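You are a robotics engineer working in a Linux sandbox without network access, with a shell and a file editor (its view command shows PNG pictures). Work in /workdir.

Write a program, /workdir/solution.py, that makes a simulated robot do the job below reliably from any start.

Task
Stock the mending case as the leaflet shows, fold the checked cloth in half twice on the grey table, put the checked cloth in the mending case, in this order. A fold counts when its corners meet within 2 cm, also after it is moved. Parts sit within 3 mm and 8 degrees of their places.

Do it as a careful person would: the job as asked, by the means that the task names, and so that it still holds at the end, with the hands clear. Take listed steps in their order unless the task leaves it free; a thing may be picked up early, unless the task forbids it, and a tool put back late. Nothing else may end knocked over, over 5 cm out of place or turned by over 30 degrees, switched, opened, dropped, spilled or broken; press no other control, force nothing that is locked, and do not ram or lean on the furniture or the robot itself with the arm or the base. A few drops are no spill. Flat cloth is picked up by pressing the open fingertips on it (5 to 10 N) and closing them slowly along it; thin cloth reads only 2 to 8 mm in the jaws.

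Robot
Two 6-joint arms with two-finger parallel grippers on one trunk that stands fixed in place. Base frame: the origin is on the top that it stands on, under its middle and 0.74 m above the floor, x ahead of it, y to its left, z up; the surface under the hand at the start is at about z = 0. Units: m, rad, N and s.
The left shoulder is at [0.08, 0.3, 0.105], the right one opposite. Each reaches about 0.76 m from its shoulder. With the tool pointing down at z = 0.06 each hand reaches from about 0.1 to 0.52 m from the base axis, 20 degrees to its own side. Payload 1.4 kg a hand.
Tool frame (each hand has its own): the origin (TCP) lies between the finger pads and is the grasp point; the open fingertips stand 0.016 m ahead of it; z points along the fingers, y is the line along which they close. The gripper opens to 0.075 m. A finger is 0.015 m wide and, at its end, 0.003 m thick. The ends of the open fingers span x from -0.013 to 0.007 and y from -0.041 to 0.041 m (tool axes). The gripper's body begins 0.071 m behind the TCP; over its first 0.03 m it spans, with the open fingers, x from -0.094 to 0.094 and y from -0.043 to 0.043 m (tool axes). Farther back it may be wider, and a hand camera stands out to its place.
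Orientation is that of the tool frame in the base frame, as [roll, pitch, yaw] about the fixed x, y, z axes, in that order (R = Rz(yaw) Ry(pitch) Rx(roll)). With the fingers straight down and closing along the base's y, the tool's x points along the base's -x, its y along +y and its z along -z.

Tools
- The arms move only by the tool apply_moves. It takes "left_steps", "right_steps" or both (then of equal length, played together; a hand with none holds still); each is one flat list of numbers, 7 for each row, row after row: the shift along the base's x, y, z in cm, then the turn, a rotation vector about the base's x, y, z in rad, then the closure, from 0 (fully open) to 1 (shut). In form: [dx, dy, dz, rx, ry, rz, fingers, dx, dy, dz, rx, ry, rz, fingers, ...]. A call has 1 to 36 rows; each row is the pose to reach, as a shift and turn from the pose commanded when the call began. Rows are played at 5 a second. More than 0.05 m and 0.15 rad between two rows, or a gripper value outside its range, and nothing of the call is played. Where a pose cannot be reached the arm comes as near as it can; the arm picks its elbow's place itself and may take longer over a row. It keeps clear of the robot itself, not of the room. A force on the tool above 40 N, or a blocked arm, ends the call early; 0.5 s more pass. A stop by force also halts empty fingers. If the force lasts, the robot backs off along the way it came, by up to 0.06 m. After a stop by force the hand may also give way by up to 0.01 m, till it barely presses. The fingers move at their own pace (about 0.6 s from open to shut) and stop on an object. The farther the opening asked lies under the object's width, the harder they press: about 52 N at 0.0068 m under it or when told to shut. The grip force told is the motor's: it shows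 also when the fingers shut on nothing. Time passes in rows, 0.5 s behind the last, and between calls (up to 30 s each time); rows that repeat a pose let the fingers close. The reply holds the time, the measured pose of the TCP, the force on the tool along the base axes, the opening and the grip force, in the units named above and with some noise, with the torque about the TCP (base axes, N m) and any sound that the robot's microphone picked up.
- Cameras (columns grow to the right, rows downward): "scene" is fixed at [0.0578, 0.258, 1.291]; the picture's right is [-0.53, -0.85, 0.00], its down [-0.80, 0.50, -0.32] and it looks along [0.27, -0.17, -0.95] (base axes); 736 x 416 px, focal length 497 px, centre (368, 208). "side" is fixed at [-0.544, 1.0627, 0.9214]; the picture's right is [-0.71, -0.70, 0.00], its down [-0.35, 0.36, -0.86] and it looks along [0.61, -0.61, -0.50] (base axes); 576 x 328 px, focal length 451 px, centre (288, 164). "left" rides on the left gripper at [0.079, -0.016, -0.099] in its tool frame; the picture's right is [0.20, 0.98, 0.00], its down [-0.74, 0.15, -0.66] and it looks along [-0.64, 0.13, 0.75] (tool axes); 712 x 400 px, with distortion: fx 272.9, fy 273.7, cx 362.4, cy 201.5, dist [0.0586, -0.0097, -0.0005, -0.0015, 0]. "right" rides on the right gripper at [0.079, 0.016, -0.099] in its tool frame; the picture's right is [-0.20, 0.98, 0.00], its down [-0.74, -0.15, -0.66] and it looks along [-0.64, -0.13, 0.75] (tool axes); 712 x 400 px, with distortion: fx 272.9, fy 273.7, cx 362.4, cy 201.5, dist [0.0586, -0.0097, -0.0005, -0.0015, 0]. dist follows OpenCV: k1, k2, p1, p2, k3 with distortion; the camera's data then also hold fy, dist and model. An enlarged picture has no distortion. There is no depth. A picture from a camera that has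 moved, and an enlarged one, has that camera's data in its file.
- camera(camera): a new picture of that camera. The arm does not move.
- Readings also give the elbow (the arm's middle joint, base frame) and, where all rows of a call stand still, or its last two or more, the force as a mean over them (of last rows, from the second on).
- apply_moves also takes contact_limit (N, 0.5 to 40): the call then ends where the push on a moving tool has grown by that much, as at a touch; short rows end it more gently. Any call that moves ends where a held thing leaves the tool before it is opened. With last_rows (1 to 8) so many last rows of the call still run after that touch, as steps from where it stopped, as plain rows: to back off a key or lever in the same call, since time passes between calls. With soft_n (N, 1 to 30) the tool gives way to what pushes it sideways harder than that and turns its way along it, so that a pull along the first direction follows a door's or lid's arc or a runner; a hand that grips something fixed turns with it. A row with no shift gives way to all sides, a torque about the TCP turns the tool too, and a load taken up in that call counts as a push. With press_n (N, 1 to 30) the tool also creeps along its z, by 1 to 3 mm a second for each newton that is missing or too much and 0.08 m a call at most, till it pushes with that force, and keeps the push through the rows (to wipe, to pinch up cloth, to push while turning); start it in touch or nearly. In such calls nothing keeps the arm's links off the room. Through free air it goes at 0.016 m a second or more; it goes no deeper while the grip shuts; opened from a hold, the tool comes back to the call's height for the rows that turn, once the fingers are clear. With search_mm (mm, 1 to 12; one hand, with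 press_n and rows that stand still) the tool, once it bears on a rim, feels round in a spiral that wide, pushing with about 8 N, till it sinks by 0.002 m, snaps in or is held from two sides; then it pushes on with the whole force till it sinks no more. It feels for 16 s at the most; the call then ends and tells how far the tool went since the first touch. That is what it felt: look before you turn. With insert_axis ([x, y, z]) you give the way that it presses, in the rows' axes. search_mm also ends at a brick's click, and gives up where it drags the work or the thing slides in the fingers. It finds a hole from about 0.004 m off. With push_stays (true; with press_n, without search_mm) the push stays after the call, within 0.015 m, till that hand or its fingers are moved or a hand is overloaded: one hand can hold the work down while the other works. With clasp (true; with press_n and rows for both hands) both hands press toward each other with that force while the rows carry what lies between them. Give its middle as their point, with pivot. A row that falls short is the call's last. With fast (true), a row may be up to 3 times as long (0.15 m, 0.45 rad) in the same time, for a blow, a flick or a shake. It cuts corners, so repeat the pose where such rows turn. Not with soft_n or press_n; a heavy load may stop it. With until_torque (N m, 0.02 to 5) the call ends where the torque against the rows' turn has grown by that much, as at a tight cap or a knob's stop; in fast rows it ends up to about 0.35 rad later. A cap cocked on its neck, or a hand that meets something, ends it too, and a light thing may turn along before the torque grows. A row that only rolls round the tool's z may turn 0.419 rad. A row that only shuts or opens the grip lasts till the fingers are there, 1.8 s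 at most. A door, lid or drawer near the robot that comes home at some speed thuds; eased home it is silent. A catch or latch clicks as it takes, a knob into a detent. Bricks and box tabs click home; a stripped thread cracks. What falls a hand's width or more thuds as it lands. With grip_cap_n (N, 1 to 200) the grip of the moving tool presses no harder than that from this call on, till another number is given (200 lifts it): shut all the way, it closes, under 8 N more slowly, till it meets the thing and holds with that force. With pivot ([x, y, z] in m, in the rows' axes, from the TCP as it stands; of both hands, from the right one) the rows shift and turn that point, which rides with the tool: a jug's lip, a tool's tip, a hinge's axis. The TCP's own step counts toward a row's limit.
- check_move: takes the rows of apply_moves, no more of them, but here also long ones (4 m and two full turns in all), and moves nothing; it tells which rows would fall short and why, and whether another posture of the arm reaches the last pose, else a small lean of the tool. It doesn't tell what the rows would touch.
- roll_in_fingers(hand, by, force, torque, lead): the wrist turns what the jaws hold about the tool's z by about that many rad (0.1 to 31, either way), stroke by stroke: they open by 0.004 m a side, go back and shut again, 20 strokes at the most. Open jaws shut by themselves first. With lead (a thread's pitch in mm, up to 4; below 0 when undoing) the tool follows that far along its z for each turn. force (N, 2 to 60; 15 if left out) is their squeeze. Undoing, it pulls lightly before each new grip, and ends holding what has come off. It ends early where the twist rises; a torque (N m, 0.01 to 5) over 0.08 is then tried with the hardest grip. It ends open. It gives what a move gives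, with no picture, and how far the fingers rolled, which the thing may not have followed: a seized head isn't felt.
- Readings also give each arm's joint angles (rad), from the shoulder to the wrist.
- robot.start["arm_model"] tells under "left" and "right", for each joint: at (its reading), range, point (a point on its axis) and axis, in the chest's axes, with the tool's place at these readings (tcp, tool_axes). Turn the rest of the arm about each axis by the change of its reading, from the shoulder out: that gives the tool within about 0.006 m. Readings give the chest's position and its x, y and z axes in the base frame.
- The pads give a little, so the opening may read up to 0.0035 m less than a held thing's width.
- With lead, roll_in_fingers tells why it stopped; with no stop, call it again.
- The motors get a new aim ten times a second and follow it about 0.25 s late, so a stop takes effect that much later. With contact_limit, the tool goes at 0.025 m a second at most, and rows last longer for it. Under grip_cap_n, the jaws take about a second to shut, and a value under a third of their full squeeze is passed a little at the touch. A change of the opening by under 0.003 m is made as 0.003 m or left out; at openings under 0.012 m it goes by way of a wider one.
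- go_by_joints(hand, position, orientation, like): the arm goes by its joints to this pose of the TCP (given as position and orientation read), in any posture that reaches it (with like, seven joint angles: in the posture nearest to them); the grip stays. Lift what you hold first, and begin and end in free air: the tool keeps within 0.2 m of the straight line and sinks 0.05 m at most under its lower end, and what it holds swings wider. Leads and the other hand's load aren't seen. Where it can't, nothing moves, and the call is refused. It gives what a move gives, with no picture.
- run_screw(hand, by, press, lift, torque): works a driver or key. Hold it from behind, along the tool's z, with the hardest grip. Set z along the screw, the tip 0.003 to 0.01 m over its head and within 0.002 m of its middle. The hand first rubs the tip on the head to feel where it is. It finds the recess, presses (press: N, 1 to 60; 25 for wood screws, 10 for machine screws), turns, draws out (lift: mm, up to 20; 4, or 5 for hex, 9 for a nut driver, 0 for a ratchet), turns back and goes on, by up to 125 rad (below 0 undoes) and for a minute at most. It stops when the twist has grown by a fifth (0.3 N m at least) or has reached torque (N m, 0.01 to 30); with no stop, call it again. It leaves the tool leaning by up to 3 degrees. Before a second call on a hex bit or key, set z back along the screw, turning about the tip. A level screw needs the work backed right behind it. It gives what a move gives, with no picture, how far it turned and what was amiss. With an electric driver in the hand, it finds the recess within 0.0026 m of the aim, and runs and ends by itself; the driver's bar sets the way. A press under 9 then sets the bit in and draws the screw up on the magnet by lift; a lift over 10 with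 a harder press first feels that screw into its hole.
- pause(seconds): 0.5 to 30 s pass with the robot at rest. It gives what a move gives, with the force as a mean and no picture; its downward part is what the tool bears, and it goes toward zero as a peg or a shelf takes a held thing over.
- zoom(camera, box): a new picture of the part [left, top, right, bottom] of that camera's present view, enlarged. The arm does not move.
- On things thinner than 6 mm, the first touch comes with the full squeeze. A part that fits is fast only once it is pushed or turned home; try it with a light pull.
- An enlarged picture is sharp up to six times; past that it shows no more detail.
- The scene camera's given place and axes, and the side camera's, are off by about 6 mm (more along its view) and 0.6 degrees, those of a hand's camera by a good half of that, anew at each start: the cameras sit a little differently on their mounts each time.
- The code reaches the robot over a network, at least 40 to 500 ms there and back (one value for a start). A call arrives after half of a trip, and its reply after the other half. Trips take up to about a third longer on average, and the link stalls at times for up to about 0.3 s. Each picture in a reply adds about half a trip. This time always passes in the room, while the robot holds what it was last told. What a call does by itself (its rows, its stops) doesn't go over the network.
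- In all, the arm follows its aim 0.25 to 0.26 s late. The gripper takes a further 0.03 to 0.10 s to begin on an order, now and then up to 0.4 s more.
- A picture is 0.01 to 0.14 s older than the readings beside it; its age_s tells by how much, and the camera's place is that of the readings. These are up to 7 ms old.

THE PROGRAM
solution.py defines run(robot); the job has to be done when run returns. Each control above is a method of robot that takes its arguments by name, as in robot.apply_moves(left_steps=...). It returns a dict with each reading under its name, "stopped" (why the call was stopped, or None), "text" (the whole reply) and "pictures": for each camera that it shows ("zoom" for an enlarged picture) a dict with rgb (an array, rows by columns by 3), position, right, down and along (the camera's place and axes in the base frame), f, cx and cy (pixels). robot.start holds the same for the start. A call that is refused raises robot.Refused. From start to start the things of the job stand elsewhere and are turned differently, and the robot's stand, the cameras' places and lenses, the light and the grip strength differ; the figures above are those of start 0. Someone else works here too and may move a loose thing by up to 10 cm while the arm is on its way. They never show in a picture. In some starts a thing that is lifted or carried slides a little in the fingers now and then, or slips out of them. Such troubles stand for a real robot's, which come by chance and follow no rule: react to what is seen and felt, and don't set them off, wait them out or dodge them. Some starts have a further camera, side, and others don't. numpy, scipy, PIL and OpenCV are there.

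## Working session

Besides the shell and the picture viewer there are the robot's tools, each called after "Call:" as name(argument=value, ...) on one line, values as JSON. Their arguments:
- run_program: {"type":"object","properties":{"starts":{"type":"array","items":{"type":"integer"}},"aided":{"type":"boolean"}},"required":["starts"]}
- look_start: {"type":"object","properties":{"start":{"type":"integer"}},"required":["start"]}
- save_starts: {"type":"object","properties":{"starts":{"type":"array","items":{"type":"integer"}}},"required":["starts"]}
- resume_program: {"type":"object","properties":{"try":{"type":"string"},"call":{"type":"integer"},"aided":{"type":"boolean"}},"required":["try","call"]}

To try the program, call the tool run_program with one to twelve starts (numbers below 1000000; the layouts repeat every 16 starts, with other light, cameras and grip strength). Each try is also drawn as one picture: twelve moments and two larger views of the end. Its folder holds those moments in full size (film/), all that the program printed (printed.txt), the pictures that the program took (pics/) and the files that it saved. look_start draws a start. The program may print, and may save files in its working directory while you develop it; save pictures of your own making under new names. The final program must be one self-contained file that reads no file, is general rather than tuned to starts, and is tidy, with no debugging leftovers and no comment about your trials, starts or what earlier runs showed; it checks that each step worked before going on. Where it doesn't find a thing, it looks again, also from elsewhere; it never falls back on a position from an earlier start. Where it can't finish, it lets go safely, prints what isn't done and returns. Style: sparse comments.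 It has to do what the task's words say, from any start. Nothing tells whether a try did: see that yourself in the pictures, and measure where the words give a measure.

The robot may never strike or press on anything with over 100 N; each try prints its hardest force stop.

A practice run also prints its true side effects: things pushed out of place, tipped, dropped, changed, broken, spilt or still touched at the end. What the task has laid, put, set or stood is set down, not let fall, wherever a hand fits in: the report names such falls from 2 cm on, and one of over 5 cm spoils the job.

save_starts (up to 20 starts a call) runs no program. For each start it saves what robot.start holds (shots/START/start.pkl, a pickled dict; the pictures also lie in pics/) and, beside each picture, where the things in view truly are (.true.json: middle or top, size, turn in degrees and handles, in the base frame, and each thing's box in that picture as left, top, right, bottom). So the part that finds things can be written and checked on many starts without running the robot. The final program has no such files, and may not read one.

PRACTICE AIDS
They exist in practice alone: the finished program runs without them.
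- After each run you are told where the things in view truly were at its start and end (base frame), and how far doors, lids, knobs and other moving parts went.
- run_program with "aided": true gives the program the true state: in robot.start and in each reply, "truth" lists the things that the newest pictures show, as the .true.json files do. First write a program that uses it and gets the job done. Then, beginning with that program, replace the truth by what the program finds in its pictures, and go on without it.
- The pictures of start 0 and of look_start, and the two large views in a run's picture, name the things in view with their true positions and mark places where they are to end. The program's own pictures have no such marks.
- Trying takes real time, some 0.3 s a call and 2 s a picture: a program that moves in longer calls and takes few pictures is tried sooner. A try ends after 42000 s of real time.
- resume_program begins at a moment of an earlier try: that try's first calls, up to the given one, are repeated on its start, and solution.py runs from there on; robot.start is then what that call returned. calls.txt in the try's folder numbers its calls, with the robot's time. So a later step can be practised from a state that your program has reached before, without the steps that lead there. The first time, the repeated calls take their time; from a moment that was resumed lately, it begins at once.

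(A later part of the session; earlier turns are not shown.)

```bash
cd /workdir && wc -l src/*.py && ls x | head -50
```

```text
   199 src/1_geometry.py
   295 src/2_vision.py
   130 src/3_room.py
   195 src/4_parts.py
   446 src/5_robot.py
   327 src/6_stock.py
   477 src/7_cloth.py
    85 src/dev_hooks.py
  2154 total
_ids.py
_st.py
c1.py
c10.py
c11.py
c12.py
c13.py
c14.py
c15.py
c16.py
c17.py
c18.py
c19.py
c2.py
c3.py
c4.py
c5.py
c6.py
c7.py
c8.py
c9.py
cal.py
clib.py
drape.py
erase.py
flip.py
fric.py
osc.py
peek.py
stock.py
var.py
```

```bash
cd /workdir && cat src/7_cloth.py
```

```text
# -------------------------------------------------------- seeing the cloth

CLOTH, LAYER = .333, .00105


def cloth_evidence(views, points, doubt=.2):
    """Above zero where the views show blue at the points, below zero where they show none."""
    points, evidence = points + 2 * LAYER * Z, 0
    for view in views:
        pixels, weight = view.project(points), view.eye[2] / ((points - view.eye) ** 2).sum(-1)
        evidence = evidence + weight * (lookup(view.blueness, pixels) - doubt) * view.shows(pixels)
    return evidence


class Sheet:
    """The rectangle round the cloth, and the share of it that the cloth fills."""

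    def __init__(self, frame, size, filled=1.):
        self.frame, self.size, self.filled = frame, np.array(size), filled
    def __repr__(self): return f'sheet {np.round(place(self.frame)[:2] * 1000)} {heading(self.frame[:3, 0]):.2f} {np.round(self.size * 1000)} {self.filled:.2f}'  #D

    def points(self, spare=0.):
        return apply(self.frame, grid(*[np.linspace(-half, half, 12) for half in self.size / 2 + spare], [0]))

    def edges(self):
        """For each edge: a frame in its middle with x inward, and the cloth's length and width from there."""
        return [(self.frame @ pose(0 * Z, rot(i * PI / 2 * Z)) @ pose(-self.size[i % 2] / 2 * X), *np.roll(self.size, i))
                for i in range(4)]

    def arc(self, drift, turn):
        """Closely spaced motions that drift and turn the cloth evenly; the drift turns along with the cloth."""
        middle = place(self.frame)
        shares = np.pad(np.linspace(0, 1, int((norm(drift) + .11 * abs(turn)) / .011) + 2), 2, 'edge')
        chords = (shares * np.sinc(shares * turn / 2 / PI))[:, None] * (rot(np.outer(shares * turn / 2, Z)) @ drift)
        return pose(middle + chords, rot(np.outer(shares * turn, Z))) @ pose(-middle)

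    def tows(self, drift, turn):
        """Spots by which to tow the cloth so that friction turns it as asked, each with the drift that fits it."""
        middle = place(self.frame)
        rests, spots = (self.points(spare) - middle for spare in (-.01, -.035))
        drifts = drift + grid(span(.24, .01), span(.24, .01), [0])
        drags = unit(drifts[:, None] + turn * np.cross(Z, rests))
        force, moment = drags.mean(1), np.cross(rests, drags)[..., 2:].mean(1)
        off_line = abs(force @ np.cross(Z, spots).T - moment) / (norm(force)[:, None] + 1e-6)
        misfit = norm(drifts - drift)[:, None] + 5 * off_line + .2 * abs(unit(force) @ spots.T - .04)
        return zip(misfit.min(0), middle + spots, drifts[misfit.argmin(0)])


def find_sheet(views, room):
    step = .0015
    along_x, along_y = span(TABLE_HALF[0], step), span(TABLE_HALF[1], step)
    points = apply(room.table, grid(along_x, along_y, [0])).reshape(len(along_x), -1, 3)
    blue = (cloth_evidence(views, points) > 0).astype(np.uint8)
    blue[blue > 0] = body_distance(points[blue > 0] + .01 * Z) > .01
    blue = cv2.morphologyEx(blue, cv2.MORPH_OPEN, np.ones((3, 3)))
    blue = cv2.morphologyEx(blue, cv2.MORPH_CLOSE, cv2.getStructuringElement(cv2.MORPH_ELLIPSE, (31, 31)))
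    _, labels, stats, _ = cv2.connectedComponentsWithStats(blue)
    areas = np.r_[0, stats[1:, cv2.CC_STAT_AREA]] * step ** 2
    if areas.max() < .004:
        return None
    middle, size, degrees = cv2.minAreaRect(points[labels == areas.argmax(), :2].astype(np.float32))
    return Sheet(planar(np.array([*middle, np.radians(degrees)])), size, areas.max() / np.prod(size))


def find_corner(views, guess, along, across, reach=.03):
    """The corner near the guess from which the cloth extends along and across; None if there is none."""
    for outside, inside, step, turns in ((reach + .02, reach + .04, .002, span(.24, .06)), (.032, .06, .0008, span(.15, .025))):
        steps = np.arange(-outside, inside, step)
        fits = []
        for turn in turns:
            axes = np.array([along, across]) @ rot(turn * Z).T
            evidence = cloth_evidence(views, guess + grid(steps, steps) @ axes, .08).reshape(len(steps), -1) * step ** 2
            sums = evidence[::-1, ::-1].cumsum(0).cumsum(1)[::-1, ::-1]
            offset = steps[[*np.unravel_index(sums.argmax(), sums.shape)]] - step / 2
            fits.append((sums.max() - evidence.clip(0).sum(), (evidence > 0).sum() * step ** 2, offset, axes))
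        _, area, offset, (along, across) = max(fits, key=lambda fit: fit[0])
        if area < .0004 or offset.min() < .006 - outside:
            return None
        guess = guess + offset @ [along, across]
    return guess


# ----------------------------------------------------------------- folding

PINCH_FORCE, PIN_FORCE = 9, 3.5
T = dict(arc=((.028, .06), (.011, .032), (.009, .03)), shut=.001, hang=.34,  inset=.023, tries=((.018, .001), (.018, .0025), (.018, .004), (.022, .004)), deep=.033, sweep=.07, land=(-.021, -.021), side=.001, depth=.018, step=.001, lateral=0., force=7, lead=.003, path=((.19, .045), (.12, .045), (.03, .032), (-.008, .016), (.006, .012), (.006, .012)))  #D


def squeeze(rig, poses, opening):
    """Shut the fingers slowly while the hands take the poses given for each opening."""
    openings = np.r_[np.linspace(opening, .012, 10)[1:], np.full(8, T['shut'])]
    for _ in range(4):
        try:
            return rig.play({arm: ([posed(max(each, .01)) for each in openings], openings)
                             for arm, posed in poses.items()}, grip_cap_n=200)
        except Stopped as stop:
            # Cloth that gives way between the fingers is reported as a lost hold.
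            if 'left the tool' not in str(stop):
                raise
            openings = openings[openings <= max(arm.gap for arm in poses)]


class Fold:
    """Both hands pinch up the far end of the cloth and bring it onto the other end."""

    def __init__(self, rig, sheet):
        self.rig, self.arms = rig, rig.arms
        edge, _, width = min(sheet.edges(), key=lambda each: each[0][0, 0])
        self.onward = edge[:3, 0]
        self.corners = {arm: place(edge) - width / 2 * self.inward(arm) for arm in self.arms}
        self.insets, self.splays = dict(zip(self.arms, self.INSETS)), dict(zip(self.arms, self.SPLAYS))

    def inward(self, arm):
        return np.cross(Z, self.onward) * (1 if arm is self.rig.left else -1)

    def tool(self, arm, onward, height, tilt=0., opening=0.):
        """The pose with the rear fingertip at this place from the hand's corner; a tilt points the fingers back."""
        turn = rot(tilt * np.cross(Z, self.onward))
        matrix = turn @ hand_down(heading(self.inward(arm)), self.splays[arm])
        point = self.corners[arm] + self.insets[arm] * self.inward(arm) + onward * self.onward
        return at_tip(point + (height + .006 * abs(matrix[2, 0])) * Z + opening / 2 * turn @ self.onward, matrix)

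    def go(self, *stops, arms=None, step=.012, opening=None):
        self.rig.carry({arm: [self.tool(arm, *stop) for stop in stops] for arm in arms or self.arms}, step, opening)

    def see_corners(self, arms, toward, reach=.03):
        overview = self.rig.look(np.vstack([corner + grid([-.1, .1], [-.1, .1], [0]) for corner in self.corners.values()]))
        for arm in arms:
            corner = find_corner([arm.look(), overview], self.corners[arm], toward * self.onward, self.inward(arm), reach)
            dev_corner(arm, corner)  #D
            if corner is None:
                raise Trouble('a corner of the cloth is not where it should be')
            self.corners[arm] = corner

    def spacing(self):
        return norm(self.corners[self.rig.left] - self.corners[self.rig.right])

    def square_up(self, middle):
        spacing, self.onward = self.spacing() + self.STRETCH, -X
        self.corners = {arm: middle - spacing / 2 * self.inward(arm) for arm in self.arms}

    def within_reach(self, most_splay):
        """Splay the hands as far as they need to reach their corners; returns whether that is enough."""
        for arm in self.arms:
            while not arm.reaches(np.array([self.tool(arm, 0, height) for height in (0, .02)]), .08).all():
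                self.splays[arm] += .04
                if self.splays[arm] > most_splay:
                    return False
        return True

    def take_up(self):
        arms = self.arms
        for arm in arms:
            arm.set_opening(.04)
            arm.travel(*arm.leaning([shifted(self.tool(arm, .05, .05), -.07 * (self.LAYERS - 1) * self.inward(arm))]))
        for attempt in range(4):
            if T.get('first') and self.LAYERS == 2 and not attempt: self.see_corners(arms, 1); self.pinch(arms[:1], 0); arms = arms[1:]  #D
            self.pinch(arms, attempt)
            dev('GAP', *[arm.gap * 1000 for arm in self.arms])  #D
            arms = [arm for arm in self.arms if arm.gap < 1.3 * LAYER]
            if not arms:
                return
        raise Trouble('the fingers did not catch the cloth')

    def pinch(self, arms, attempt):
        """Gather the edge between one fingertip on the cloth and one that sweeps in from beside it."""
        depth = T['deep'] if self.LAYERS > 1 else .032
        opening = depth + .008 + .002 * attempt

        def tool(arm, height, gap):
            if self.LAYERS == 1:
                return self.tool(arm, depth - opening, height, -.03, gap)
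            return self.tool(arm, depth, height, -.0022 / max(gap, .025), -gap)

        for arm in arms:
            arm.set_opening(opening)
        self.rig.carry({arm: [tool(arm, .04, opening)] for arm in arms})
        self.see_corners(arms, 1)
        for arm in arms:
            arm.settle(tool(arm, .002 + .005 * self.LAYERS, opening))
        self.rig.play({arm: ([arm.pressing(tool(arm, 0, opening), PINCH_FORCE * share) for share in (0, .3, .6, 1, 1)], None)
                       for arm in arms})
        dev_now(self.rig, 'pressed'); dev_look(arms)  #D
        squeeze(self.rig, {arm: lambda gap, arm=arm: arm.pressing(tool(arm, 0, gap), PINCH_FORCE) for arm in arms}, opening)
        dev_now(self.rig, 'shut'); dev_look(arms)  #D
        self.rig.carry({arm: [shifted(arm.tool, height * Z) for height in (0, .012)] for arm in arms}, .006)

    def settle(self, *stop):
        for arm in self.arms:
            arm.settle(self.tool(arm, *stop), .008)

    def pin_and_open(self, onward, toward, opening):
        """Hold the cloth down with one finger while the other one opens, a little higher, onward or back."""
        openings = np.r_[0, 0, np.linspace(0, opening, 7)]
        forces = np.minimum(2 * np.arange(9), PIN_FORCE)
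        self.rig.play({arm: ([arm.pressing(self.tool(arm, onward + min(toward, 0) * gap, 0, -T['sweep'] * toward, gap), force)
                              for gap, force in zip(openings, forces)], openings) for arm in self.arms})
        self.rig.carry({arm: [shifted(arm.tool, height * Z) for height in (.006, .05)] for arm in self.arms}, .008)
        dev_now(self.rig, 'open')  #D

    def stroke(self, onward, toward, length):
        self.go(*[(onward - .012, .05, -.08 * toward)] * 3, opening=0)
        self.go((onward - .012, .014, -.08 * toward), (onward, .008, -.08 * toward), step=.008)
        self.pin_and_open(onward, toward, length)

    def leave(self):
        self.rig.carry({arm: [shifted(arm.goal, .02 * Z), shifted(arm.goal, .05 * Z - .06 * self.inward(arm))] for arm in self.arms})
        [arm.look() for arm in self.arms]  #D


class FirstFold(Fold):
    """The cloth is lifted and laid down turned over, so that the crease left by the pinch ends up lying flat."""
    LAYERS, INSETS, SPLAYS, STRETCH = 1, (.021, .021), (.15, .15), .011
    SHORT, SKEW, ALONG = .018, .018, .009

    def aim_at_other_end(self):
        """Take the corners of the lying end as the goal, as far as the spacing of the held ones allows."""
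        (left, right), spacing = self.arms, self.spacing()
        self.see_corners(self.arms, 1, .05)
        dev_held(self.arms); dev_now(self.rig, 'aimed')  #D
        self.corners[right] = self.corners[right] + self.SKEW * self.onward
        across = unit(self.corners[right] - self.corners[left])
        middle = (self.corners[left] + self.corners[right]) / 2 + self.ALONG * across
        self.onward = np.cross(across, Z)
        self.corners = {left: middle - spacing / 2 * across, right: middle + spacing / 2 * across}
        self.within_reach(.75)

    def make(self, beside):
        self.take_up()
        self.go((.02, .08, .1), (.02, .16, .4))
        self.square_up(beside + [.47, .19, 0])
        self.go((.01, .27, .8), (.01, T['hang'], 1.1), (.01, T['hang'], 1.1))
        dev_now(self.rig, 'hanging'); self.rig.look()  #D
        self.splays = dict(zip(self.arms, self.SPLAYS))
        self.go((.035, .31, 1), (.075, .28, .8), (.2, .16, .3))
        dev_now(self.rig, 'trailing'); dev_look(self.arms)  #D
        self.corners = {arm: corner + .045 * self.onward for arm, corner in self.corners.items()}
        self.go((.115, .12, .1), (.06, .06))
        short = self.SHORT
        self.aim_at_other_end()
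        arc = [(short + back, height) for back, height in T['arc']]
        self.go(arc[0], arc[1], arc[1])
        self.aim_at_other_end()
        self.go(arc[2], (short + .002, .012))
        self.settle(short, .007)
        dev_now(self.rig, 'down'); dev_look(self.arms)  #D
        gaps = np.array([.008, .02, .035, .05, .05])
        self.rig.play({arm: ([self.tool(arm, short - .85 * gap, .008, 0, gap) for gap in gaps], gaps) for arm in self.arms})
        dev_now(self.rig, 'wide'); dev_look(self.arms)  #D
        self.go((short - .044, .04, 0, .05), step=.008)
        dev_now(self.rig, 'open'); dev_look(self.arms)  #D
        self.go(*[(short - .007, .04)] * 2, opening=0)
        self.settle(short - .007, .022)
        self.rig.play({arm: ([arm.pressing(self.tool(arm, short - .014 + height / 3, height), force) for height, force in
                              ((.016, 0), (.012, 1), (.008, 2), (.004, 3), (.002, 4), (.002, 4), (.002, 0), (.01, 0))], None) for arm in self.arms})
        dev_now(self.rig, 'flat')  #D
        self.leave()
        return Sheet(pose(np.mean([*self.corners.values()], 0) - CLOTH / 4 * X), [CLOTH / 2, CLOTH])


class SecondFold(Fold):
    """The far end is turned over onto the near one. The right hand has the corners, the left one the first fold."""
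    LAYERS, INSETS, SPLAYS, STRETCH = 2, (.028, .028), (.6, .55), .005

    def see_corners(self, arms, toward, reach=.03):
        """The raised first fold looks nearer than it is, so its corner is put at the known width."""
        super().see_corners(arms, toward, reach)
        left, right = self.arms
        if left in arms:
            width = (self.corners[left] - self.corners[right]) @ self.inward(right)
            dev('NOTE width', width * 1000)  #D
            self.corners[left] = self.corners[left] + (CLOTH / 2 - width) * self.inward(right)

    def make(self, beside):
        self.insets[self.rig.right] = T['inset']  #D
        self.take_up()
        self.go((.05, .08))
        self.square_up(beside + [.28, .16, 0])
        self.splays = dict(zip(self.arms, (.68, .44)))
        self.go((-.14, .17, .3), (-.18, .17, .5), (-.09, .12, .3), (-.06, .05, .3))
        before = dict(self.corners)
        self.see_corners([self.rig.right], -1, .05)
        dev_held(self.arms); dev('aim', (self.corners[self.rig.right] - before[self.rig.right]) * 1000)  #D
        turn = rot(-(self.corners[self.rig.right] - before[self.rig.right])[1] / CLOTH * Z)
        self.onward = turn @ self.onward
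        self.corners = {arm: self.corners[self.rig.right] + turn @ (before[arm] - before[self.rig.right])
                        + land * self.onward + T['side'] * Y for arm, land in zip(self.arms, T['land'])}
        self.go((-.025, .04, .3), (-.004, .016, .35))
        self.settle(0, .01, .35)
        dev_now(self.rig, 'down')  #D
        self.stroke_open()
        self.leave()
        return Sheet(pose(np.mean([*self.corners.values()], 0) + (CLOTH / 4 - .02) * X), [CLOTH / 2, CLOTH / 2])

    def stroke_open(self):
        """Let go of the pinched ridge, which now lies folded back, and stroke it flat."""
        gaps = np.array([.008, .016, .026, .036, .036])
        self.rig.play({arm: ([self.tool(arm, 0, .01, .35, gap) for gap in gaps], gaps) for arm in self.arms})
        dev_now(self.rig, 'wide'); [arm.look() for arm in self.arms]  #D
        self.go((0, .032, .1, .036), (0, .05, 0, .036), step=.006)
        dev_now(self.rig, 'open'); [arm.look() for arm in self.arms]  #D
        for inset in (.026, .012):
            self.insets[self.rig.right] = inset
            self.stroke(-.016, 1, .06)


def astride(arm, edge, inward, height, gap=.01, step=LAYER):
    """The pose across an edge with the inner fingertip at this place and the outer one a step lower."""
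    turn = rot(-step / max(gap + .003, 8 * step) * Y)
    tools = edge @ at_tip([inward, 0, height] - gap / 2 * turn @ X, turn @ hand_down(-PI / 2, np.arange(0, .8, .02)))
    return tools[arm.reaches(tools, .08).argmax()]


class Folder:
    """Folds the cloth and lays it in the case."""

    def __init__(self, rig):
        self.rig, self.room, self.sheet = rig, rig.room, None
        self.tray = self.room.case @ pose(TRAY_MIDDLE, rot(PI / 2 * Z))
        self.beside = max(self.tray[1, 3] + .15, .55 * self.tray[1, 3] + .08) * Y

    def survey(self):
        """See all of the cloth, with a hand camera too where the scene camera's sight is blocked."""
        rig = self.rig
        area = self.sheet.points(.04) if self.sheet else self.room.free_spots(.05)
        views = []
        for attempt in range(5):
            if attempt < 2:
                for arm in rig.arms:
                    arm.stand_aside(area)
                views = [rig.look(area + .3 * (area - area.mean(0)))]
            else:
                views += self.look_closer(area[cloth_evidence(views, area) == 0] if self.sheet else area)
            self.sheet = find_sheet(views, self.room)
            area = self.sheet.points(.015) if self.sheet else self.room.free_spots(.05)
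            if self.sheet and (cloth_evidence(views, area) == 0).mean() <= .02 * attempt:
                dev_cloth(self.sheet)  #D
                return self.sheet
        raise Trouble('the cloth was not found')

    def look_closer(self, points):
        for arm in sorted(self.rig.arms, key=lambda arm: norm(points.mean(0) - place(arm.root))):
            tools = arm.viewpoints(points.mean(0), (.24, .42), 1500, .025)
            tools = tools[tools[:, 2, 3] > .1]
            with suppress(Trouble):
                arm.go_to_any(tools[np.argsort(.01 * arm.effort(tools) - arm.sees(tools, points).mean(1))])
                return [arm.look()]
        return []

    def slides(self, goal, turn):
        """Fingertip spots, drift and turn of slides toward the goal, best first. An open cloth needs both hands."""
        rig, sheet, middle = self.rig, self.sheet, place(self.sheet.frame)
        long = sheet.size > .75 * CLOTH
        across = Y if long.all() else sheet.frame[:3, long.argmax()] * np.sign(sheet.frame[1, long.argmax()])
        choices = []
        for part in (turn, .75 * turn, turn / 2, 0):
            drift, left_over = rot(-part / 2 * Z) @ (goal - middle) / np.sinc(part / 2 / PI), .12 * abs(turn - part)
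            if long.any():
                choices += [(left_over + abs(ahead), dict(zip(rig.arms, middle + ahead * X + np.outer([.12, -.12], across))),
                             drift, part) for ahead in (0, -.03, .03)]
            if not long.all():
                choices += [(left_over + misfit + .01 * norm(spot - place(arm.root)), {arm: spot}, fitting, part)
                            for misfit, spot, fitting in sheet.tows(drift, part) for arm in rig.arms]
        return [choice[1:] for choice in sorted(choices, key=lambda choice: choice[0])]

    def plan_slides(self, goal, turn):
        """The cloth's motions and the hands' ways for the slides that there is room for."""
        def room_round(points):
            return np.minimum(self.room.distance(points), body_distance(points)).min()

        def ways_for(arm, points, turns):
            for twist in (0, .5, -.5, 1, -1):
                yaws = heading(arm.outward(points.mean(0))) + turns - turns.mean() + twist
                way = np.array(arm.leaning(at_tip(points, hand_down(yaws))))
                if arm.clearance(shifted(way, .01 * Z), 0, alone=True).min() > .012:
                    yield way

        def apart(ways):
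            joints = [backward(arm.root, way) for arm, way in zip(self.rig.arms, ways)]
            return min(self.rig.left.apart(*joints).min(), .04) if ways[1:] else .04

        area = self.sheet.points() + .005 * Z
        for spots, drift, part in self.slides(goal, turn):
            motions = self.sheet.arc(drift, part)
            tracks = {arm: apply(motions, [spot])[:, 0] for arm, spot in spots.items()}
            if any(abs(norm(flat(track - place(arm.root))) - .39).max() > .2 for arm, track in tracks.items()):
                continue
            if room_round(apply(motions, area)) < min(room_round(area) - .005, .005):
                continue
            ways = max(product(*(ways_for(arm, track, heading(motions[:, :3, 0])) for arm, track in tracks.items())),
                       key=apart, default=None)
            if ways and apart(ways) > .02:
                yield motions, dict(zip(spots, ways))

    def slide(self, goal, turn):
        """Slide the cloth along an arc under the fingertips. Returns the turn that was made."""
        rig = self.rig
        for motions, ways in islice(self.plan_slides(goal, turn), 6):
            with suppress(Trouble):
                for arm in rig.arms:
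                    if arm not in ways:
                        arm.stand_aside(apply(motions[::4], self.sheet.points(.05)).reshape(-1, 3))
                for arm, way in ways.items():
                    arm.set_opening(0)
                    arm.travel(arm.raised(way[0], .05))
                if rig.allows({arm: [*way, arm.raised(way[-1], .06)] for arm, way in ways.items()}):
                    break
        else:
            raise Trouble('there is no room to slide the cloth')
        rig.carry({arm: [shifted(way[0], .01 * Z)] for arm, way in ways.items()})
        rig.play({arm: ([arm.pressing(tool, min(2 * row, 3)) for row, tool in enumerate(way)], None)
                  for arm, way in ways.items()})
        rig.carry({arm: [shifted(way[-1], .05 * Z)] for arm, way in ways.items()})
        self.sheet.frame = motions[-1] @ self.sheet.frame
        dev('slide', goal, turn, *[arm.side for arm in ways], *[tip(w[[0, -1]])[:, :2].round(2).ravel() for w in ways.values()], 'expect', self.sheet)  #D
        return heading(motions[-1, :3, 0])

    def arrange(self, goal, side, facing, play=.016):
        """Bring the cloth to the goal, with the edge that now faces side facing the given way."""
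        for attempt in range(5):
            side = -min(self.sheet.edges(), key=lambda each: each[0][:3, 0] @ side)[0][:3, 0]
            turn = np.arctan2(np.cross(side, facing)[2], side @ facing)
            if max(.13 * abs(turn), norm(place(self.sheet.frame) - goal)) < play + .004 * attempt:
                return
            side = rot(.8 * self.slide(goal, turn) * Z) @ side
            self.survey()
        raise Trouble('the cloth does not slide')

    def fold(self, kind):
        if kind is FirstFold:
            self.arrange(self.beside + [.3, .16, 0], X, X)
        else:
            self.arrange(self.beside + [.28, .125, 0], Y, X)
        fold = kind(self.rig, self.sheet)
        if not fold.within_reach(.75):
            raise Trouble('the cloth is out of reach')
        dev('splays', *fold.splays.values()); save_state(self, self.rig, f'ready{kind.LAYERS}')  #D
        self.sheet = fold.make(self.beside)
        self.survey()

    def pinch_fold(self, arm, depth, step):
        """Take hold of the closed edge, with the outer fingertip a step lower than the one on the cloth."""
        edge = max(self.sheet.edges(), key=lambda each: each[0][:3, 0] @ self.tray[:3, 0])[0]
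        opening = depth + .011
        arm.set_opening(opening)
        arm.travel(astride(arm, edge, depth, .05, opening, step))
        arm.settle(astride(arm, edge, depth, .02, opening, step))
        arm.follow([arm.pressing(astride(arm, edge, depth, height, opening, step), share * T['force'])
                    for height, share in ((.014, 0), (.008, 0), (.004, .3), (.004, .7), (.004, 1), (.004, 1))])
        arm.look(); dev('tip', apply(inverse(edge), tip(arm.tool)) * 1000)  #D
        squeeze(self.rig, {arm: lambda gap: arm.pressing(
            astride(arm, edge, depth + T['lead'] * min((opening - gap) / .01, 1), .004, gap, step), T['force'])}, opening)
        arm.look(); dev_cloth('shut')  #D
        with suppress(Stopped):
            self.rig.carry({arm: [shifted(arm.tool, height * Z) for height in (0, .035)]})
        dev('GAP', arm.gap * 1000); arm.look(); dev_cloth('lifted')  #D
        return arm.gap > .7 * LAYER

    def stow(self):
        """Draw the folded cloth over the case's side wall by its closed edge."""
        rig, arm, tray = self.rig, self.rig.right, self.tray
        rig.left.stand_aside(grid(np.linspace(.1, .55, 8), np.linspace(-.4, .2, 12), [0]))
        for depth, step in T['tries']:
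            if self.pinch_fold(arm, depth, step):
                break
            self.survey()
        else:
            raise Trouble('the fingers did not catch the folded cloth')
        for inward, height in T['path']:
            rig.carry({arm: [astride(arm, tray, inward + depth - .087, height)]})
            rig.call('camera', camera='scene'); dev_cloth('way')  #D
        arm.look(); dev_cloth('laid'); dev('GAP', arm.gap * 1000)  #D
        arm.follow([shifted(arm.goal, [0, gap / 2, gap / 4]) for gap in (.012, .02, .03)], [.012, .02, .03])
        arm.withdraw()
        self.sheet.frame = tray
```

```bash
cd /workdir && cat x/c17.py x/c18.py mkvar.py ls2 && cat src/dev_hooks.py && cat ed.py
```

```text
def run(robot):
  try:
    f,rig=resume(robot); T.update(now=1,room=1,look=1); T.update(VAR.get(round(rig.scene.focal,2),{}))
    f.stow(); f.survey()
  except Exception as e: dev('CRASH',repr(e),[(x.name,x.lineno) for x in traceback.extract_tb(e.__traceback__)])

def run(robot):
  try:
    n,rig=ready(robot); T.update(now=1,room=1); T.update(VAR.get(n,{})); dev('VAR',VAR.get(n)); virtual_parts(rig); f=Folder(rig)
    f.survey(); f.fold(FirstFold); save_state(f,rig,'fold1'); f.fold(SecondFold); save_state(f,rig,'fold2')
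    if T.get('stow'): f.arrange(flat(apply(f.tray,.275*X)),X,-Y,.025); save_state(f,rig,'slid'); f.stow(); f.survey()
  except Exception as e: dev('CRASH',repr(e),[(x.name,x.lineno) for x in traceback.extract_tb(e.__traceback__)])
"""mkvar.py 'dict by start' -> x/var.py keyed by scene focal"""
import sys,pickle
V=eval(sys.argv[1]); open('/workdir/x/var.py','w').write('VAR='+repr({round(pickle.load(open(f'/workdir/shots/{n}/start.pkl','rb'))['pictures']['scene']['f'],2):v for n,v in V.items()})+'\n')
#!/usr/bin/env python3
import sys,os,re
for r in sorted(os.listdir('/workdir/runs')):
    if not re.match(sys.argv[1],r): continue
    o=[]
    for l in open(f'/workdir/runs/{r}/log.txt'):
        w=l.split()[2:]
        if not w: continue
        if w[0]=='cloth':
            m=re.search(r'\| (.*) \| max (\d+)',l)
            if int(m[2]): o.append((f"{w[1][:3]}[{m[1].split(' ',1)[1]}]" if '@' in m[1] and (sys.argv[2:] or 0) else '' if w[1]=='sheet' else w[1][:3])+f'M{m[2]}')
        elif w[0]=='GAP': o.append('g'+'/'.join(w[1:3]))
        elif w[0] in('CRASH','TROUBLE','REFUSED'): o.append(' '.join(w)[:200])
    print(r.replace('_start','/'),*o)


import pickle, time, sys, traceback
np.set_printoptions(precision=4, suppress=True, linewidth=250)
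D = dict(n=0, clock=0, truth=[], log=None, views=None, nv=0, all={})
def dev(*a, level=1):
    if D['log'] is None: D['log'] = open('log.txt', 'w')
    def f(x):
        if isinstance(x, (np.ndarray, float, np.floating)): return np.round(np.asarray(x, float), 1 if np.nanmax(np.abs(x), initial=0) > 3.2 else 4)
        return x
    if level <= 2: print(f"{D['n']} {D['clock']:.0f}s", ' ' * (level - 1) * 3, *map(f, a), file=D['log'], flush=True)
def keep(view, camera):
    if D['views'] is None: D['views'] = open('views.pkl', 'wb')
    rig = camera.rig; arm = getattr(rig, camera.name) if camera.name != 'scene' else None
    who = [f.name for f in traceback.extract_stack()[-7:-2] if f.name not in ('look', 'take')]
    view.number = D['nv']; D['nv'] += 1
    pickle.dump(dict(n=D['n'], camera=camera.name, focal=view.focal, centre=view.centre, frame=view.frame, cast=view.cast, screens=view.screens, truth=D['truth'], who=who,
                     case=rig.room.case, table=rig.room.table, leaflet=rig.room.leaflet, tool=arm and arm.tool, mount=arm and arm.mount, gap=arm and arm.gap, read=arm and arm.read_joints(),
                     held=arm and arm.held and (arm.held.name, arm.held.foot, arm.held.axis), parts=[(p.name, p.foot, p.axis, p.known) for p in rig.room.parts]), D['views']); D['views'].flush()
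    dev('view', view.number, camera.name, who[-1], level=2)
def note_call(rig, control, arguments, reply):
    D['n'] += 1; D['clock'] = reply.get('clock', D['clock'])
    if control in ('zoom', 'camera'): D['truth'] = reply.get('truth', []); rig.room.case is not None and true_corners(rig)
    if control == 'apply_moves':
        extra = [l for l in reply['text'].split('\n') if not l.startswith(('left_', 'right_', 'clock', 'chest', 'truth')) and 'joints allow' not in l]
        opts = {k: v for k, v in arguments.items() if 'steps' not in k}
        for h in ('left', 'right'):
            if h + '_steps' in arguments:
                dev('move', h[0], len(arguments[h + '_steps']) // 7, opts or '', place(getattr(rig, h).tool) * 1000, 'F', reply[h + '_contact_force'], 'gap', reply[h + '_finger_gap'], reply[h + '_finger_force'], *extra, level=1 if extra and not opts else 2)
def save_state(obj, rig, tag):
    robot, rig.robot = rig.robot, None
    def plain(o, memo={}):
        return o
    class P(pickle.Pickler):
        def persistent_id(self, o):
            return o.__name__ if isinstance(o, type) and globals().get(o.__name__) is o and o.__module__ == Rig.__module__ else None
    with open(f'state_{tag}.pkl', 'wb') as f: P(f).dump(obj)
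    rig.robot = robot; dev('STATE', tag)
def load_state(data):
    import io
    class U(pickle.Unpickler):
        def persistent_load(self, name): return globals()[name]
    return U(io.BytesIO(data)).load()
def resume(robot):
    robot.start = {**robot.start, **robot.pause(seconds=.5)} if 'left_position' not in robot.start else robot.start
    st = min(map(load_state, globals().get('STATES') or [STATE]), key=lambda s: sum(norm(np.array(getattr(s, 'rig', s).reading[k]) - robot.start[k]) for k in ('left_position', 'right_position')) + .01 * abs(getattr(s, 'rig', s).reading['clock'] - robot.start['clock'])); rig = getattr(st, 'rig', st); rig.robot = robot; rig.call('pause', seconds=.5)
    for a in rig.arms:
        a.opening = a.gap if a.read('finger_force') < 3 else 0
        if norm(place(a.aim) - place(a.read_pose)) > .012: a.retake_aim()
    return st, rig
def dev_cloth(tag):
    for c in D['truth']:
        if c['name'] == 'checked cloth':
            C = np.array(c['own_corners']) * 1000; d = np.sort(norm(C[:, None] - C)[np.triu_indices(4, 1)]); d = d[d < 120]
            show = lambda v: ','.join(str(int(round(x))) for x in v)
            if len(d) == 2:
                text = ' '.join(f'{i}{j}:{show(C[j, :2] - C[i, :2])} z{show(C[[i, j], 2])}' for i in range(4) for j in range(i + 1, 4) if norm(C[i] - C[j]) < 120)
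            elif len(d) == 6: text = f'@{show(C[:, :2].mean(0))} ' + ' '.join(f'{i}:{show(C[i] - C[0])}' for i in (3, 2, 1))
            else: text = ' '.join(map(show, C))
            dev('cloth', tag, '|', text, '| max', int(d.max(initial=0)), c['top_z'], c['lies_open'])
def true_corners(rig):
    for c in D['truth']:
        if c['name'] == 'mending case' and 'top' in c: D['tcase'] = np.array([c['top'][0] - .18, c['top'][1], 0])
    for c in D['truth']:
        if c['name'] == 'checked cloth' and 'tcase' in D: return apply(rig.room.case, np.array(c['own_corners']) - D['tcase'])
def dev_corner(arm, corner):
    C = true_corners(arm.rig)
    if corner is None: dev('corner', arm.side, None)
    elif C is not None:
        e = (C - corner) * 1000; dev('corner', arm.side[0], traceback.extract_stack()[-3].name, *[f'{i}:{x[0]:.0f},{x[1]:.0f},{x[2]:.0f}' for i, x in enumerate(e) if norm(x) < 45])
def dev_held(arms):
    C = true_corners(arms[0].rig)
    if C is not None: dev('held', *[f'{a.side[0]}{i}:{x[0]:.0f},{x[1]:.0f},{x[2]:.0f}' for a in arms for i, x in enumerate(apply(inverse(a.tool), C) * 1000) if norm(x) < 70], 'gaps', *[a.gap * 1000 for a in arms])
def dev_now(rig, tag):
    if T.get('now'): rig.call('camera', camera='scene'); C = true_corners(rig); dev('now', tag, *[f'{x[0]:.0f},{x[1]:.0f},{x[2]:.0f}' for x in C * 1000], '|', *[f'{x[0]:.0f},{x[1]:.0f},{x[2]:.0f}' for a in rig.arms for x in [tip(a.tool) * 1000]])
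def dev_room(arm, tools):
    if not T.get('room'): return
    j = backward(arm.root, np.array(tools)); hand = np.vstack([finger_balls(arm.gap), HAND_BALLS * arm.mirror]); sets = (*LINK_BALLS, hand)
    pts = np.concatenate([apply(f, b[:, :3]) for f, b in zip(links(arm.root, j), sets)], 1)
    d = arm.room.distance(pts) - np.vstack(sets)[:, 3]; own = self_clearance(arm.side, j, hand).min(); m = np.minimum(j - LOWER, UPPER - j).min()
    if d.min() < .012 or own < .012 or m < .02: dev('TIGHT', arm.side[0], [f.name for f in traceback.extract_stack()[-6:-2]], round(d.min() * 1000), pts.reshape(-1, 3)[d.argmin()].round(2), 'own', round(own * 1000), 'range', round(m, 2))
def virtual_parts(rig):
    rig.room.parts = [Part(n, apply(rig.room.case, [*SEATS[n][:2], SEATS[n][3]])) for n in ORDER]
def dev_look(arms):
    if T.get('look'): [arm.look() for arm in arms]
def sub(f,a,b,n=1):
    p='/workdir/src/'+f; s=open(p).read(); assert s.count(a)>=1,(f,a[:60]); assert n==0 or s.count(a)==n,(f,a[:60],s.count(a)); open(p,'w').write(s.replace(a,b))
def between(f,a,b,new):
    """replace from a up to (not including) b; b=None: to the end"""
    p='/workdir/src/'+f; s=open(p).read(); assert s.count(a)==1,(f,a,s.count(a)); i=s.index(a); j=len(s) if b is None else s.index(b,i+1); open(p,'w').write(s[:i]+new+s[j:])
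```

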